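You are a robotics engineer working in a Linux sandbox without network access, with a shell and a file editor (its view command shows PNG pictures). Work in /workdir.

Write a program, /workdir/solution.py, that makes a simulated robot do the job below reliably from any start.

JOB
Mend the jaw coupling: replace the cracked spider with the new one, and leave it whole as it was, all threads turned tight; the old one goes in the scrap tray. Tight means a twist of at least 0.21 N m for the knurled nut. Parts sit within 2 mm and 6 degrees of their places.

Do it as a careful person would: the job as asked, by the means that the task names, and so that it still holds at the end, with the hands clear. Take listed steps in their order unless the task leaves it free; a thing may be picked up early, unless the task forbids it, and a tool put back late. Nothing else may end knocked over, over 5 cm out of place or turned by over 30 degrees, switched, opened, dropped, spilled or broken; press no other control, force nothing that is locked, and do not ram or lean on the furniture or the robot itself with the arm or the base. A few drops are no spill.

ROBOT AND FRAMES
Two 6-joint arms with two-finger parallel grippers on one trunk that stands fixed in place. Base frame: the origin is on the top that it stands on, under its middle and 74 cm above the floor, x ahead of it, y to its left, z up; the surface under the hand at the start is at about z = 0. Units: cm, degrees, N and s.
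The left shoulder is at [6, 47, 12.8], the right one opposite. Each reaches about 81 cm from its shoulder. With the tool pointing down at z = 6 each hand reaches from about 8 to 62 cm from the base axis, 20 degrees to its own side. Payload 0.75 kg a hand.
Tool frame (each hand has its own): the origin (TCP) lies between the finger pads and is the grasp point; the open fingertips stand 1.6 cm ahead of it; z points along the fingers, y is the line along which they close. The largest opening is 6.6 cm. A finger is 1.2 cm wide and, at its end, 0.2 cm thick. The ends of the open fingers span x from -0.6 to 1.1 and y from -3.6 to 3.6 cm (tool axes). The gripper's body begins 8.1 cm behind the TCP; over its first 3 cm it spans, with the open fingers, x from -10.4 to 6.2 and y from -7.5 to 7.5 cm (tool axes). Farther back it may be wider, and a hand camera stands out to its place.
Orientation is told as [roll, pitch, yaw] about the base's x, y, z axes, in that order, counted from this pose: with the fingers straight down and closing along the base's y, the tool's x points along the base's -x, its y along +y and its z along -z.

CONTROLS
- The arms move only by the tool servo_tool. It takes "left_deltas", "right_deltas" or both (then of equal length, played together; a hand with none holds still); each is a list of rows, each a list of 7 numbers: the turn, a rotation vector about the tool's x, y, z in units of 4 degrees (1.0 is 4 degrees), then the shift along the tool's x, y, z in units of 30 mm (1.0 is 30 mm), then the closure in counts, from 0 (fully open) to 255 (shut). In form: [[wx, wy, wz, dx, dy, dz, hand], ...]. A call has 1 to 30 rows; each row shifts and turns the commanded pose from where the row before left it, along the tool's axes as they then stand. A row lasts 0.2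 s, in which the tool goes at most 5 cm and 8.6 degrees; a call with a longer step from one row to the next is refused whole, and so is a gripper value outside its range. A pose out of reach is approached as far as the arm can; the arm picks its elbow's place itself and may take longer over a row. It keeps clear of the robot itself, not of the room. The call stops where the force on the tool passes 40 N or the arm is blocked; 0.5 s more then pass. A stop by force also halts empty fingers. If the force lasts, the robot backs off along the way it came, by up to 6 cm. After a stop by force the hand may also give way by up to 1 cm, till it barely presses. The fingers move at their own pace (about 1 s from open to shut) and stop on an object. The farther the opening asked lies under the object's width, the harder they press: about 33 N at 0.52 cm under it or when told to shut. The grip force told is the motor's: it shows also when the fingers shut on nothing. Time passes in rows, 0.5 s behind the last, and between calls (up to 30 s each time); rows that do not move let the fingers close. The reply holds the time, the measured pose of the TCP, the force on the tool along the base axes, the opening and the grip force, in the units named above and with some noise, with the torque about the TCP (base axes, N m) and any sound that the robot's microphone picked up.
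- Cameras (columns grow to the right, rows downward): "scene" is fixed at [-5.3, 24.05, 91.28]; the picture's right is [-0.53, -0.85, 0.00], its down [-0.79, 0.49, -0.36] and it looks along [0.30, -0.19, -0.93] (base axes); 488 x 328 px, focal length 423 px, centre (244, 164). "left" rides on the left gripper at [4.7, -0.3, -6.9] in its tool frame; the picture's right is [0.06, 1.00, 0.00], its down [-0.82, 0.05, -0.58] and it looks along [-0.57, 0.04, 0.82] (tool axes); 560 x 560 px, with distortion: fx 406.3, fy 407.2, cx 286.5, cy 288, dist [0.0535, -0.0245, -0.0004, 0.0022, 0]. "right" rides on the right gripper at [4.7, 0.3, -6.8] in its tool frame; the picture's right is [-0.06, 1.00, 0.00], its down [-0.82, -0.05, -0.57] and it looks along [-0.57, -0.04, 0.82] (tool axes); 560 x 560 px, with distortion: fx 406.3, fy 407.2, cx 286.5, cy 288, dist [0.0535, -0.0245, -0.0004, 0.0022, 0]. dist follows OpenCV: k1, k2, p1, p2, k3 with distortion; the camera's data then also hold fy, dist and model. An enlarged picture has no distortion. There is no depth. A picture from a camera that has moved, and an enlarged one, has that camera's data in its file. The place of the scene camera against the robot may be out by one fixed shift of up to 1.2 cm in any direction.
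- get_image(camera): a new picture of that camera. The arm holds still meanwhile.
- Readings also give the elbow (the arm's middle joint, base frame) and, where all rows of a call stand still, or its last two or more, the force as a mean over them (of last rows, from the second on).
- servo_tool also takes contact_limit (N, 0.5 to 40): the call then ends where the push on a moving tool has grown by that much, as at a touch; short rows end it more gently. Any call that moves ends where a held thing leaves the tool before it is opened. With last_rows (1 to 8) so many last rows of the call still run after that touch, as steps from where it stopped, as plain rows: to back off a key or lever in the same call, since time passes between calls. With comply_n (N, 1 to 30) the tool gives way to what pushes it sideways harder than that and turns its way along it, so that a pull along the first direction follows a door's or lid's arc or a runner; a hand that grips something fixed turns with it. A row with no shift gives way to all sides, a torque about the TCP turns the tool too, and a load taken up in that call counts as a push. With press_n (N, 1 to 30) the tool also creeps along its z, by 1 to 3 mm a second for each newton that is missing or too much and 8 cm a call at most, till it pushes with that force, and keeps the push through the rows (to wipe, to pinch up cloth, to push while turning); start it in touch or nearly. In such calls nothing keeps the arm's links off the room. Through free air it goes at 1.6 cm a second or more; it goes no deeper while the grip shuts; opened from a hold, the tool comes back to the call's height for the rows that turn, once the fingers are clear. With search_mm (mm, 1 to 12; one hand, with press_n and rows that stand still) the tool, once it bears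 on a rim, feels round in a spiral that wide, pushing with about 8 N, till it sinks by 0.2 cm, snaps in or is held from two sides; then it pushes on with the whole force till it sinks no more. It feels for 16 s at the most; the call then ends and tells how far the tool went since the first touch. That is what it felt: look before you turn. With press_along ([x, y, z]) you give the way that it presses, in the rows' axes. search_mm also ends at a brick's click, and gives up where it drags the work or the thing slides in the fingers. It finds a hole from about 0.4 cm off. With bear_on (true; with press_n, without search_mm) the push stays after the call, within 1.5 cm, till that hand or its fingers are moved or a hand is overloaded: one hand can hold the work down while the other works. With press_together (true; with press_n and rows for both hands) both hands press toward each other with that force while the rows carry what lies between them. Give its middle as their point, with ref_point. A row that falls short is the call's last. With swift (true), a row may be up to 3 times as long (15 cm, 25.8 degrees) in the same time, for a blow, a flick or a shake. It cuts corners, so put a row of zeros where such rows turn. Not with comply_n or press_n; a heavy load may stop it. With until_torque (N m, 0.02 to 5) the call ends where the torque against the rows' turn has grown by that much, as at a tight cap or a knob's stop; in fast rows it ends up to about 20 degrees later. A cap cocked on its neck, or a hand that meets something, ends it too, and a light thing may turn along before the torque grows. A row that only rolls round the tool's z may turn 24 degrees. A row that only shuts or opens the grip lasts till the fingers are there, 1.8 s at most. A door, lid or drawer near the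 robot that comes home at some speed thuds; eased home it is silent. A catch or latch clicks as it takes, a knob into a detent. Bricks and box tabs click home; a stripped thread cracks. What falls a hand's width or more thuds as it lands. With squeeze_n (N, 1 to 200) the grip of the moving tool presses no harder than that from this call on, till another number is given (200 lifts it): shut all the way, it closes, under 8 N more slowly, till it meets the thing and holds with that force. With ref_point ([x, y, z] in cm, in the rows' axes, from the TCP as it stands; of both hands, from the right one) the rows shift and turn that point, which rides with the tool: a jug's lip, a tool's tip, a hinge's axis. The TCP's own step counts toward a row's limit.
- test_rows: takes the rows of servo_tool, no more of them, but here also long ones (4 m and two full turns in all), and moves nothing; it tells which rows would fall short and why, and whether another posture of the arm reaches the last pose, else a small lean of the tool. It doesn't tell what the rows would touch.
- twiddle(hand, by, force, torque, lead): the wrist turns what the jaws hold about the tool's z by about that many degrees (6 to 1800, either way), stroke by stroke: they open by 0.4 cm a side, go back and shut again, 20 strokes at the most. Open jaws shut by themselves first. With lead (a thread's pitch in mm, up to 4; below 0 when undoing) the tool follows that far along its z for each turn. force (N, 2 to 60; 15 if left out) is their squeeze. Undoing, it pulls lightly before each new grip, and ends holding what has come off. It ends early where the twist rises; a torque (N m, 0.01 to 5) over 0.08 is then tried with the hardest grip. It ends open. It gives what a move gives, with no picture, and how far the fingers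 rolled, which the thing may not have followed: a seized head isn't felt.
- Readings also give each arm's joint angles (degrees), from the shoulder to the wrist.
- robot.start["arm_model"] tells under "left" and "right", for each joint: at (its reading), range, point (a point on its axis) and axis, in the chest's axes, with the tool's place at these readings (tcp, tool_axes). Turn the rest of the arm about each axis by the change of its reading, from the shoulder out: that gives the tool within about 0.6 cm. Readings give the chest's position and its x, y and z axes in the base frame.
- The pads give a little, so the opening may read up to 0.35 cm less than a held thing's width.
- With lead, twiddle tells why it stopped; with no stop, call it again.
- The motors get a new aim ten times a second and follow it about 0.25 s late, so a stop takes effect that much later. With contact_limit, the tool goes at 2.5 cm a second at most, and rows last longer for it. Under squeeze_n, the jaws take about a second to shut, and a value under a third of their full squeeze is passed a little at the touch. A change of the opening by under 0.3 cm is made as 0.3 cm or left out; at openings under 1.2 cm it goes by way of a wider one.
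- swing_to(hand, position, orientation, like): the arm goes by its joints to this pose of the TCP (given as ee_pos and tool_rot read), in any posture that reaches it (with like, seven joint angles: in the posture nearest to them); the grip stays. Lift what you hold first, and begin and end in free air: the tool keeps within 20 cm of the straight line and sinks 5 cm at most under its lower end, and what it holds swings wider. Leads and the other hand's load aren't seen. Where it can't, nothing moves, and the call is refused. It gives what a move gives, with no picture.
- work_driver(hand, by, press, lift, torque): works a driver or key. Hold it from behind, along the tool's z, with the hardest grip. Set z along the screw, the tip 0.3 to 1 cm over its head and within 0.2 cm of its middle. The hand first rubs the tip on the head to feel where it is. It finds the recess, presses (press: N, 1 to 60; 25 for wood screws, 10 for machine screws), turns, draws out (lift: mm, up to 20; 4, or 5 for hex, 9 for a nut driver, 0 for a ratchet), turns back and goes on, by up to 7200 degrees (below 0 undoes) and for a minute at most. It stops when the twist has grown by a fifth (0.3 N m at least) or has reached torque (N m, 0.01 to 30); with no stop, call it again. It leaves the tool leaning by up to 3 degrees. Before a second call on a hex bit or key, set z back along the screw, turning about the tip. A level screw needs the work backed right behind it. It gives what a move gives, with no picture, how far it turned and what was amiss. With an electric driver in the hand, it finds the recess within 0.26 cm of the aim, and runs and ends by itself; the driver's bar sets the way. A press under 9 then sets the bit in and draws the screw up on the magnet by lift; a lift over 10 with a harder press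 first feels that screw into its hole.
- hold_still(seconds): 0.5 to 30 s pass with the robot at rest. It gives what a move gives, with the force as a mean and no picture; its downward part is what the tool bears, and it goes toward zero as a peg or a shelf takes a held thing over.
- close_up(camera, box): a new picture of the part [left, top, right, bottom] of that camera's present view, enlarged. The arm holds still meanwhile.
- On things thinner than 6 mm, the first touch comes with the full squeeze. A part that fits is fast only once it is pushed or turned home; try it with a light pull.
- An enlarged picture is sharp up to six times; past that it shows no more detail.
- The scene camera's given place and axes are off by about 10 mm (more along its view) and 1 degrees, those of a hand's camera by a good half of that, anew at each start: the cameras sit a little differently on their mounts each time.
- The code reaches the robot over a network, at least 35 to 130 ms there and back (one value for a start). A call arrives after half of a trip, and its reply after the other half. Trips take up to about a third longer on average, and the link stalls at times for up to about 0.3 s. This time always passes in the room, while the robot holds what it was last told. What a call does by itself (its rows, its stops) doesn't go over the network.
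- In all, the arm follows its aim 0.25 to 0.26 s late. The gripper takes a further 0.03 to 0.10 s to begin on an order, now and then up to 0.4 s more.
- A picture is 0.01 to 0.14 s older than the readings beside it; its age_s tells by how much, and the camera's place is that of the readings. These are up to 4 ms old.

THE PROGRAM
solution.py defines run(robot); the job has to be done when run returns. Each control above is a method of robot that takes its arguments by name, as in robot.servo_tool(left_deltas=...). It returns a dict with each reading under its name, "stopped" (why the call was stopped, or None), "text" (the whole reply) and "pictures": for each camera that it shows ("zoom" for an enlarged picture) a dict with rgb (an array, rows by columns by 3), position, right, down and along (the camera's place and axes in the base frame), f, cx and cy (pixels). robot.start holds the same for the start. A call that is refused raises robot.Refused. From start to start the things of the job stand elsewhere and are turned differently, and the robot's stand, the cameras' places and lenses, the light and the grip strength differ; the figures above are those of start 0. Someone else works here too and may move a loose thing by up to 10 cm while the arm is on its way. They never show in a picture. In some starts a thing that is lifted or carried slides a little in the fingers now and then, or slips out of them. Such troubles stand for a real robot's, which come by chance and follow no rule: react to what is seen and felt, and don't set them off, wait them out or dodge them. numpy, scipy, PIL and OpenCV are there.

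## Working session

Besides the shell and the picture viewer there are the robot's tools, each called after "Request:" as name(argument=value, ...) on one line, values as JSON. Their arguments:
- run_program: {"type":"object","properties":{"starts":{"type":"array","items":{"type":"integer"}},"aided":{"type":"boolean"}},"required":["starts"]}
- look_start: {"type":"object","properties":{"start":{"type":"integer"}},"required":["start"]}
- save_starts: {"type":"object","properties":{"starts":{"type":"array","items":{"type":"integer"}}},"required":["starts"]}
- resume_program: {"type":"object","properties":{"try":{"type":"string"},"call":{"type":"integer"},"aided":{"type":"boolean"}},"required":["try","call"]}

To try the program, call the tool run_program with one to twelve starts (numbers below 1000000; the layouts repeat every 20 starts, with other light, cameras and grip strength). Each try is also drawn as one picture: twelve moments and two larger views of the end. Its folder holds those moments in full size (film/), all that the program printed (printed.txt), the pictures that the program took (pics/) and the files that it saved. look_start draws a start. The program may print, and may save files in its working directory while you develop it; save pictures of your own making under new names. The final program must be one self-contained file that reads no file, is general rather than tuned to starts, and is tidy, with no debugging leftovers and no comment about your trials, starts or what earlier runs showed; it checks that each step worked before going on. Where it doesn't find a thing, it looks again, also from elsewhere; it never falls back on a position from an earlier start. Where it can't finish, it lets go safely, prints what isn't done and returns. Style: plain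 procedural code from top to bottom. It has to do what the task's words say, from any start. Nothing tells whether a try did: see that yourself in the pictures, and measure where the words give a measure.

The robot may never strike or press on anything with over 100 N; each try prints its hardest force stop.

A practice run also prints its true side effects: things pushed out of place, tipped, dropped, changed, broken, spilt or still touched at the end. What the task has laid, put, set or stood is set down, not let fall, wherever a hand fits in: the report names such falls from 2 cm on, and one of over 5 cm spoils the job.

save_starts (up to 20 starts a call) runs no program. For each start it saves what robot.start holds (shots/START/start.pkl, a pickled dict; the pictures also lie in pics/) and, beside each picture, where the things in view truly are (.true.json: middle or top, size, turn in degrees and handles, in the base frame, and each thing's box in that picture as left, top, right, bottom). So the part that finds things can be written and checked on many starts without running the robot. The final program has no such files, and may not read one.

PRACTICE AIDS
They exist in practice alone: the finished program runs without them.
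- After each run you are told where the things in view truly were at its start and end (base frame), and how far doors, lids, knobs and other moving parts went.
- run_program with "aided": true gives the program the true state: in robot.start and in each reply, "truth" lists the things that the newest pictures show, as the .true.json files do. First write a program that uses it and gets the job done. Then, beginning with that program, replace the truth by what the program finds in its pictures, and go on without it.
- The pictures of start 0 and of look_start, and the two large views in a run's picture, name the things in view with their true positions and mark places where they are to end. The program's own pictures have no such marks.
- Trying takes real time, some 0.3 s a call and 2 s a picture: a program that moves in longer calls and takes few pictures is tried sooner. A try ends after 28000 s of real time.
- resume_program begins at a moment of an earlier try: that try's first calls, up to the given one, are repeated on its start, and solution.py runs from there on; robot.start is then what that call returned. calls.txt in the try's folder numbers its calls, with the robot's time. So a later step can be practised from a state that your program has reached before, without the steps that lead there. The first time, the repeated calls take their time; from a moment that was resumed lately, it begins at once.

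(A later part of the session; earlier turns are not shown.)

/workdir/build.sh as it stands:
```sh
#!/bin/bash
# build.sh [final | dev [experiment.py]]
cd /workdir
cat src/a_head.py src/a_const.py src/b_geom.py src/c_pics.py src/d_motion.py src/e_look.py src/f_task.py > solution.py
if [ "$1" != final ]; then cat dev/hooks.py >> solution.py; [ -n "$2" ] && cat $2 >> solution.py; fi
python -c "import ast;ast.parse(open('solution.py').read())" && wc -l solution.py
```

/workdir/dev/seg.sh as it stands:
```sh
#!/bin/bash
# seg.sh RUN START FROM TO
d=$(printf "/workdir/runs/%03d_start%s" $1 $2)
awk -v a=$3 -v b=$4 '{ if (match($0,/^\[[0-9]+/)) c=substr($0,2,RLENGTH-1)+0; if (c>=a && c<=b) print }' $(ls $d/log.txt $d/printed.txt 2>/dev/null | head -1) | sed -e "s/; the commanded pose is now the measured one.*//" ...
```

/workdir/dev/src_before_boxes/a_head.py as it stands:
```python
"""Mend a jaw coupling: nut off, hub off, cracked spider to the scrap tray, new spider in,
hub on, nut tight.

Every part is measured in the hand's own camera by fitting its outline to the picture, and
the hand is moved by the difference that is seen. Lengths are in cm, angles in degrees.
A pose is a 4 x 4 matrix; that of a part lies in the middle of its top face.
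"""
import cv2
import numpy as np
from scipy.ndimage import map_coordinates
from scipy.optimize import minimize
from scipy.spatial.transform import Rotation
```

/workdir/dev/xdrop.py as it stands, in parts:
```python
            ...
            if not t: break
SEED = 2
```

```bash
cd /workdir; grep -A6 "let_go \[" runs/027_start44/log.txt | cut -c1-200
```

```text
[318 388s]  let_go [18.89 -0.31  8.95] yaw 123.0 tilt 0.5 lean 0
[322 392s]   settle -> n=3 [-0.08 -0.04  0.  ] [ 0.9 -0.1  0.1]
[325 395s]   climb -> True n=3 to [19.09 -0.19 10.65] at [19.23  0.15 10.93]
[326 395s] let_go 
[328 398s] put_on CKPT
[328 398s]  hover_over new spider
[332 401s]   fit_fixture -> q 0.54/7 None
--
[376 442s]   let_go [18.91 -0.21 11.14] yaw 3.1 tilt 0.3 lean -2
[380 446s]    settle -> n=3 [ 0.12 -0.08  0.03] [ 1.2 -0.4 -0.2]
[383 449s]    climb -> True n=3 to [18.88 -0.24 13.11] at [18.9   0.06 13.33]
[384 450s] let_go 
[386 452s] put_on CKPT
[386 452s]  hover_over upper hub
[388 453s]   fit_fixture -> q 0.73/7 [18.89 -0.24 12.62] yaw 2.9 tilt 0.1
```

```bash
cd /workdir; cp -r src dev/src_run025; sed -i 's/^SEED = 2/SEED = 3/' dev/xdrop.py; ./build.sh dev dev/xdrop.py
```

```text
1817 solution.py
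```

Request:
run_program(starts=[0,1,3,4,5,6,7,9,10,11,12,17], aided=true)

```text
start 0: the program ran to its end; ended at 1049 s after 795 calls; force stops 0; side effects: none; picture: runs/028_start0/film.png
truly, at the start (base frame, cm): new spider middle [21.5, -6.6, 0.8], turned 156.0 degrees; upper coupling hub middle [29.0, 5.0, 9.4], turned -90.0 degrees; knurled nut middle [29.0, 5.0, 11.7], turned -90.0 degrees; cracked spider middle [29.0, 5.0, 8.2], turned -90.0 degrees; scrap top [25.7, 23.2, 0.4], turned -53.0 degrees; scrap tray middle [25.7, 23.2, 1.5], turned -53.0 degrees; leaflet middle [53.0, 9.4, 13.3], turned -103.0 degrees
truly, at the end (base frame, cm): new spider middle [9.0, 13.5, 0.8], turned -164.0 degrees; upper coupling hub middle [12.2, 16.6, 1.9], turned 85.0 degrees; knurled nut middle [46.0, 27.6, 1.5], turned 62.0 degrees; cracked spider middle [29.0, 5.0, 8.2], turned -90.0 degrees; scrap top [26.5, 26.4, 0.4], turned -48.0 degrees; scrap tray middle [26.5, 26.4, 1.5], turned -48.0 degrees; leaflet middle [53.0, 9.4, 13.3], turned -103.0 degrees
[259] FAILED nut ([46.0, 27.6, 1.5], 90) the nut is nowhere to be seen from call 213
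[314] new spider [35.1, 14.3, 0.8] 0 -> tilt 0 rounds 0  from call 303
[395] new spider [28.9, 28.7, 3.3] 99 -> tilt None rounds 1  from call 340
[480] new spider [10.2, 14.8, 2.7] 90 -> tilt 0 rounds 1  from call 422
[627] upper hub [3.3, 9.3, 1.7] 0 -> tilt 0 rounds 1  from call 564
[795] upper hub [2.8, 7.1, 1.7] 180 -> tilt 4 rounds 3  from call 664

start 1: the program ran to its end; ended at 951 s after 683 calls; force stops 0; side effects: wc nut on the floor; wc nut was dropped, not set down; wc hub was dropped, not set down; picture: runs/028_start1/film.png
truly, at the start (base frame, cm): new spider middle [19.8, -20.6, 0.8], turned 111.0 degrees; upper coupling hub middle [34.0, -5.0, 9.4], turned -90.0 degrees; knurled nut middle [34.0, -5.0, 11.7], turned -90.0 degrees; cracked spider middle [34.0, -5.0, 8.2], turned -90.0 degrees; scrap top [30.7, 17.1, 0.4], turned -59.0 degrees; scrap tray middle [30.7, 17.1, 1.5], turned -59.0 degrees; leaflet middle [57.0, -5.9, 13.3], turned -108.0 degrees
truly, at the end (base frame, cm): new spider middle [21.9, -3.5, 0.8], turned 120.0 degrees; upper coupling hub middle [17.3, 4.6, 1.7], turned 3.0 degrees; cracked spider middle [34.0, -5.0, 8.2], turned -90.0 degrees; scrap top [30.7, 17.1, 0.4], turned -59.0 degrees; scrap tray middle [30.7, 17.1, 1.5], turned -59.0 degrees; leaflet middle [57.0, -5.9, 13.3], turned -108.0 degrees
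[197] LOST nut
[331] new spider [5.6, 6.5, 2.7] 90 -> tilt 0 rounds 2  from call 222
[359] new spider None None -> tilt None rounds 0  from call 353
[446] new spider [40.0, 2.8, 1.4] 15 -> tilt 0 rounds 1  from call 380
[474] Trying again: the upper hub slipped out of the fingers.
[603] upper hub [33.0, -18.6, 2.7] 90 -> tilt 0 rounds 1  from call 551
[683] upper hub [13.8, 16.1, 1.7] 0 -> tilt 0 rounds 1  from call 623

start 3: the program ran to its end; ended at 1271 s after 881 calls; force stops 1, the hardest at 42 N; side effects: wc hub was dropped, not set down; wc nut was dropped, not set down; picture: runs/028_start3/film.png
truly, at the start (base frame, cm): new spider middle [20.4, -11.6, 0.8], turned 135.0 degrees; upper coupling hub middle [29.0, 0.0, 9.4], turned -90.0 degrees; knurled nut middle [29.0, 0.0, 11.7], turned -90.0 degrees; cracked spider middle [29.0, 0.0, 8.2], turned -90.0 degrees; scrap top [29.2, 16.4, 0.4], turned -92.0 degrees; scrap tray middle [29.2, 16.4, 1.5], turned -92.0 degrees; leaflet middle [53.9, 5.5, 13.3], turned -100.0 degrees
truly, at the end (base frame, cm): 
[146] Trying again: the nut slipped out of the fingers.
[304] nut [6.7, -10.7, 0.6] 180 -> tilt 0 rounds 3  flip from call 218
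[401] nut [29.3, -17.6, 0.6] 180 -> tilt 0 rounds 3  flip from call 325
[430] nut [21.1, -7.2, 0.6] 180 -> tilt 180 rounds 0  from call 423
[470] new spider None None -> tilt None rounds 0  from call 459
[506] new spider None None -> tilt None rounds 0  from call 494
[539] new spider None None -> tilt None rounds 0  from call 528
[573] Trying again: the upper hub slipped out of the fingers.
[881] FAILED upper hub (None, None)  M M M M M M M M from call 715

start 4: the program ran to its end; ended at 390 s after 326 calls; force stops 1, the hardest at 47 N; side effects: wc hub is still touched; picture: runs/028_start4/film.png
truly, at the start (base frame, cm): new spider middle [22.8, -13.6, 0.8], turned 95.0 degrees; upper coupling hub middle [19.0, 0.0, 9.4], turned -90.0 degrees; knurled nut middle [19.0, 0.0, 11.7], turned -90.0 degrees; cracked spider middle [19.0, 0.0, 8.2], turned -90.0 degrees; scrap top [23.3, 24.4, 0.4], turned -62.0 degrees; leaflet middle [47.6, -3.9, 13.3], turned -82.0 degrees; scrap tray middle [23.3, 24.4, 1.5], turned -62.0 degrees
truly, at the end (base frame, cm): knurled nut middle [6.3, 1.7, 0.6], turned -173.0 degrees; scrap top [23.3, 24.4, 0.4], turned -62.0 degrees; scrap tray middle [23.3, 24.4, 1.5], turned -62.0 degrees; leaflet middle [47.6, -3.9, 13.3], turned -82.0 degrees
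[158] Trying again: the right hand met something.
[241] FAILED nut ([6.3, 1.7, 0.6], 180)  flip M M M M M M M from call 187
[278] FAILED new spider None  M M M M M M M M from call 241
[282] Trying again: the right arm was stopped on its way.
[286] Trying again: the right arm was stopped on its way.
[290] Trying again: the right arm was stopped on its way.
[294] Trying again: the right arm was stopped on its way.
[298] Trying again: the right arm was stopped on its way.
[302] Trying again: the right arm was stopped on its way.
[306] Trying again: the right arm was stopped on its way.
[310] Trying again: the right arm was stopped on its way.
[314] Trying again: the right arm was stopped on its way.
[318] Trying again: the right arm was stopped on its way.
[322] Trying again: the right arm was stopped on its way.
[326] Trying again: the right arm was stopped on its way.
[326] CRASH Unfinished('it did not work in many tries')

start 5: the program ran to its end; ended at 923 s after 697 calls; force stops 0; side effects: wc nut on the floor; wc hub was dropped, not set down; wc nut was dropped, not set down; picture: runs/028_start5/film.png
truly, at the start (base frame, cm): new spider middle [46.4, -29.9, 0.8], turned -101.0 degrees; upper coupling hub middle [34.0, -5.0, 9.4], turned -90.0 degrees; knurled nut middle [34.0, -5.0, 11.7], turned -90.0 degrees; cracked spider middle [34.0, -5.0, 8.2], turned -90.0 degrees; scrap top [25.8, 18.9, 0.4], turned -107.0 degrees; scrap tray middle [25.8, 18.9, 1.5], turned -107.0 degrees; leaflet middle [57.9, 4.9, 13.3], turned -71.0 degrees
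truly, at the end (base frame, cm): new spider middle [-3.3, -8.1, 2.7], turned 103.0 degrees; upper coupling hub middle [35.9, -19.1, 1.7], turned 30.0 degrees; cracked spider middle [34.0, -4.9, 8.2], turned -91.0 degrees; scrap top [26.2, 19.3, 0.4], turned -103.0 degrees; leaflet middle [57.9, 4.9, 13.3], turned -71.0 degrees; scrap tray middle [26.2, 19.3, 1.5], turned -103.0 degrees
[219] nut [8.6, -11.6, 0.6] 0 -> tilt 0 rounds 0  from call 204
[244] nut [23.2, -10.1, 0.6] 0 -> tilt 0 rounds 0  from call 238
[268] LOST nut
[339] FAILED new spider ([-3.3, -8.1, 2.7], 90) the new spider is nowhere to be seen from call 295
[525] upper hub [27.8, 21.9, 3.1] 90 -> tilt 0 rounds 2  from call 420
[697] upper hub None None -> tilt 0 rounds 3  from call 544

start 6: the program ran to its end; ended at 1035 s after 746 calls; force stops 0; side effects: wc hub on the floor; wc nut was dropped, not set down; wc hub was dropped, not set down; picture: runs/028_start6/film.png
truly, at the start (base frame, cm): new spider middle [15.5, -22.0, 0.8], turned 64.0 degrees; upper coupling hub middle [29.0, -10.0, 9.4], turned -90.0 degrees; knurled nut middle [29.0, -10.0, 11.7], turned -90.0 degrees; cracked spider middle [29.0, -10.0, 8.2], turned -90.0 degrees; scrap top [27.8, 8.1, 0.4], turned -68.0 degrees; leaflet middle [55.4, -2.2, 13.3], turned -105.0 degrees; scrap tray middle [27.8, 8.1, 1.5], turned -68.0 degrees
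truly, at the end (base frame, cm): 
[131] Trying again: the nut slipped out of the fingers.
[228] nut None None -> tilt None rounds 0  from call 217
[380] nut [15.6, -7.9, 1.5] 90 -> tilt 0 rounds 5  M flip from call 249
[410] nut None None -> tilt None rounds 0  from call 399
[495] new spider None None -> tilt None rounds 1  from call 436
[551] new spider None None -> tilt None rounds 1  M from call 519
[618] new spider None None -> tilt None rounds 1  from call 569
[746] FAILED upper hub (None, None) the upper hub is nowhere to be seen from call 694

start 7: the program ran to its end; ended at 1242 s after 895 calls; force stops 1, the hardest at 40 N; side effects: wc hub was dropped, not set down; wc nut was dropped, not set down; picture: runs/028_start7/film.png
truly, at the start (base frame, cm): new spider middle [26.0, -16.6, 0.8], turned -153.0 degrees; upper coupling hub middle [34.0, -5.0, 9.4], turned -90.0 degrees; knurled nut middle [34.0, -5.0, 11.7], turned -90.0 degrees; cracked spider middle [34.0, -5.0, 8.2], turned -90.0 degrees; scrap top [24.4, 17.9, 0.4], turned -74.0 degrees; scrap tray middle [24.4, 17.9, 1.5], turned -74.0 degrees; leaflet middle [59.5, -7.9, 13.3], turned -81.0 degrees
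truly, at the end (base frame, cm): new spider middle [34.5, -20.2, 0.8], turned 179.0 degrees; upper coupling hub middle [19.4, -11.5, 1.7], turned -98.0 degrees; knurled nut middle [18.5, -1.1, 0.6], turned -104.0 degrees; cracked spider middle [34.0, -5.1, 8.2], turned -90.0 degrees; scrap top [24.4, 19.2, 0.4], turned -71.0 degrees; scrap tray middle [24.4, 19.2, 1.5], turned -71.0 degrees; leaflet middle [60.7, -7.7, 13.3], turned -80.0 degrees
[142] Trying again: the nut slipped out of the fingers.
[240] nut [15.9, -5.2, 0.6] 0 -> tilt 0 rounds 0  from call 234
[374] nut [27.6, 9.4, 1.5] 90 -> tilt 0 rounds 2  M from call 263
[402] nut None None -> tilt None rounds 0  from call 396
[482] new spider None None -> tilt None rounds 1  M from call 431
[515] new spider None None -> tilt None rounds 0  from call 503
[606] new spider [2.5, -6.6, 2.7] 90 -> tilt 180 rounds 1  from call 542
[752] upper hub [11.7, 17.7, 2.4] 54 -> tilt 0 rounds 1  from call 691
[895] upper hub None None -> tilt 0 rounds 2  from call 776

start 9: the program ran to its end; ended at 989 s after 720 calls; force stops 0; side effects: none; picture: runs/028_start9/film.png
truly, at the start (base frame, cm): new spider middle [18.2, -28.1, 0.8], turned 122.0 degrees; upper coupling hub middle [24.0, -5.0, 9.4], turned -90.0 degrees; knurled nut middle [24.0, -5.0, 11.7], turned -90.0 degrees; cracked spider middle [24.0, -5.0, 8.2], turned -90.0 degrees; scrap top [19.0, 18.8, 0.4], turned -98.0 degrees; leaflet middle [48.1, -16.1, 13.3], turned -96.0 degrees; scrap tray middle [19.0, 18.8, 1.5], turned -98.0 degrees
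truly, at the end (base frame, cm): new spider middle [5.0, -7.8, 0.8], turned -138.0 degrees; upper coupling hub middle [16.9, -18.7, 2.4], turned -114.0 degrees; knurled nut middle [24.9, -19.4, 0.6], turned 61.0 degrees; cracked spider middle [24.0, -5.0, 8.2], turned -90.0 degrees; scrap top [19.0, 18.8, 0.4], turned -98.0 degrees; scrap tray middle [19.0, 18.8, 1.5], turned -98.0 degrees; leaflet middle [48.1, -16.1, 13.3], turned -96.0 degrees
[273] nut [19.6, -12.8, 1.5] 90 -> tilt 0 rounds 2  M from call 188
[357] nut [8.2, -0.5, 0.6] 0 -> tilt 0 rounds 1  from call 315
[435] new spider [3.2, -32.7, 0.8] 180 -> tilt 180 rounds 1  from call 383
[467] new spider [12.9, -8.1, 0.8] 0 -> tilt 0 rounds 0  from call 455
[536] FAILED new spider ([5.0, -7.8, 0.8], 0) the new spider is nowhere to be seen from call 492
[720] FAILED upper hub ([24.4, -27.2, 2.7], 90) the upper hub is nowhere to be seen from call 614

start 10: the program ran to its end; ended at 740 s after 535 calls; force stops 0; side effects: none; picture: runs/028_start10/film.png
truly, at the start (base frame, cm): new spider middle [17.0, -14.8, 0.8], turned 110.0 degrees; upper coupling hub middle [24.0, 5.0, 9.4], turned -90.0 degrees; knurled nut middle [24.0, 5.0, 11.7], turned -90.0 degrees; cracked spider middle [24.0, 5.0, 8.2], turned -90.0 degrees; scrap top [21.7, 22.9, 0.4], turned -86.0 degrees; leaflet middle [48.2, 6.7, 13.3], turned -101.0 degrees; scrap tray middle [21.7, 22.9, 1.5], turned -86.0 degrees
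truly, at the end (base frame, cm): knurled nut middle [15.9, 10.4, 0.6], turned 170.0 degrees; cracked spider middle [24.0, 5.0, 8.2], turned -90.0 degrees; scrap top [21.7, 22.9, 0.4], turned -86.0 degrees; scrap tray middle [21.7, 22.9, 1.5], turned -86.0 degrees
[141] Trying again: the nut slipped out of the fingers.
[239] nut None None -> tilt None rounds 0  from call 229
[333] FAILED new spider (None, None) the new spider is nowhere to be seen from call 295
[467] upper hub [14.8, 4.6, 2.7] 90 -> tilt 0 rounds 1  from call 421
[535] FAILED upper hub ([-3.9, -8.2, 1.7], 180) the upper hub is nowhere to be seen from call 489

start 11: the program ran to its end; ended at 812 s after 651 calls; force stops 0; side effects: wc nut on the floor; picture: runs/028_start11/film.png
truly, at the start (base frame, cm): new spider middle [23.1, -21.0, 0.8], turned 109.0 degrees; upper coupling hub middle [34.0, -10.0, 9.4], turned -90.0 degrees; knurled nut middle [34.0, -10.0, 11.7], turned -90.0 degrees; cracked spider middle [34.0, -10.0, 8.2], turned -90.0 degrees; scrap top [23.6, 5.3, 0.4], turned -86.0 degrees; scrap tray middle [23.6, 5.3, 1.5], turned -86.0 degrees; leaflet middle [60.0, -20.1, 13.3], turned -84.0 degrees
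truly, at the end (base frame, cm): new spider middle [35.5, -23.7, 0.8], turned -100.0 degrees; upper coupling hub middle [13.7, -17.2, 1.7], turned -108.0 degrees; cracked spider middle [34.0, -10.0, 8.2], turned -90.0 degrees; scrap top [23.3, 5.6, 0.4], turned -84.0 degrees; scrap tray middle [23.3, 5.6, 1.5], turned -84.0 degrees
[278] nut [10.5, -7.3, 0.6] 180 -> tilt None rounds 3  flip M from call 191
[298] LOST nut
[337] new spider [7.6, -4.3, 0.8] 180 -> tilt 180 rounds 0  from call 326
[651] upper hub [27.3, -23.2, 1.7] 180 -> tilt 0 rounds 2  M from call 579

start 12: the program ran to its end; ended at 960 s after 717 calls; force stops 0; side effects: wc nut was dropped, not set down; picture: runs/028_start12/film.png
truly, at the start (base frame, cm): new spider middle [39.6, -23.2, 0.8], turned -87.0 degrees; upper coupling hub middle [29.0, -5.0, 9.4], turned -90.0 degrees; knurled nut middle [29.0, -5.0, 11.7], turned -90.0 degrees; cracked spider middle [29.0, -5.0, 8.2], turned -90.0 degrees; scrap top [28.2, 21.2, 0.4], turned -117.0 degrees; scrap tray middle [28.2, 21.2, 1.5], turned -117.0 degrees; leaflet middle [51.3, 4.8, 13.3], turned -89.0 degrees
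truly, at the end (base frame, cm): new spider middle [16.0, -11.1, 0.8], turned -65.0 degrees; upper coupling hub middle [14.8, -25.0, 1.7], turned -100.0 degrees; knurled nut middle [25.7, -20.3, 0.6], turned 54.0 degrees; cracked spider middle [29.0, -5.0, 8.2], turned -90.0 degrees; scrap top [28.2, 21.2, 0.4], turned -117.0 degrees; scrap tray middle [28.2, 21.2, 1.5], turned -117.0 degrees
[216] nut [19.1, 0.7, 0.6] 0 -> tilt 0 rounds 0  from call 210
[293] nut [10.6, -22.8, 1.5] 90 -> tilt 0 rounds 1  from call 239
[421] nut [-1.6, 9.7, 0.6] 180 -> tilt 0 rounds 3  flip from call 319
[537] new spider [38.8, 4.2, 2.7] 90 -> tilt None rounds 1  from call 458
[615] new spider [25.6, -17.4, 1.6] 18 -> tilt 0 rounds 1  from call 560

start 17: the program ran to its end; ended at 1062 s after 727 calls; force stops 1, the hardest at 40 N; side effects: wc nut was dropped, not set down; wc hub was dropped, not set down; picture: runs/028_start17/film.png
truly, at the start (base frame, cm): new spider middle [18.0, -16.2, 0.8], turned -77.0 degrees; upper coupling hub middle [29.0, 0.0, 9.4], turned -90.0 degrees; knurled nut middle [29.0, 0.0, 11.7], turned -90.0 degrees; cracked spider middle [29.0, 0.0, 8.2], turned -90.0 degrees; scrap top [18.8, 15.6, 0.4], turned -69.0 degrees; scrap tray middle [18.8, 15.6, 1.5], turned -69.0 degrees; leaflet middle [52.6, 0.0, 13.3], turned -106.0 degrees
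truly, at the end (base frame, cm): new spider middle [13.8, -26.8, 0.8], turned -62.0 degrees; upper coupling hub middle [24.3, -14.6, 1.7], turned -4.0 degrees; knurled nut middle [-3.3, -11.8, 1.5], turned 20.0 degrees; cracked spider middle [29.0, 0.0, 8.2], turned -90.0 degrees; scrap top [18.8, 15.6, 0.4], turned -69.0 degrees; leaflet middle [53.7, -0.2, 13.3], turned -103.0 degrees; scrap tray middle [18.8, 15.6, 1.5], turned -69.0 degrees
[284] nut [19.0, -11.7, 0.6] 180 -> tilt 0 rounds 3  flip from call 193
[378] FAILED nut ([-3.3, -11.8, 1.5], 90)  M Mthe nut is nowhere to be seen from call 302
[460] new spider [11.4, -4.1, 0.8] 180 -> tilt 180 rounds 1  M from call 408
[492] new spider [19.0, -12.5, 0.8] 0 -> tilt 0 rounds 0  from call 486
[525] new spider [13.8, -26.8, 0.8] 180 -> tilt 180 rounds 0  from call 516
[609] upper hub [34.1, -24.8, 1.7] 0 -> tilt 0 rounds 0  from call 600
[727] upper hub [34.5, -18.2, 2.7] 90 -> tilt 0 rounds 2  from call 634
```

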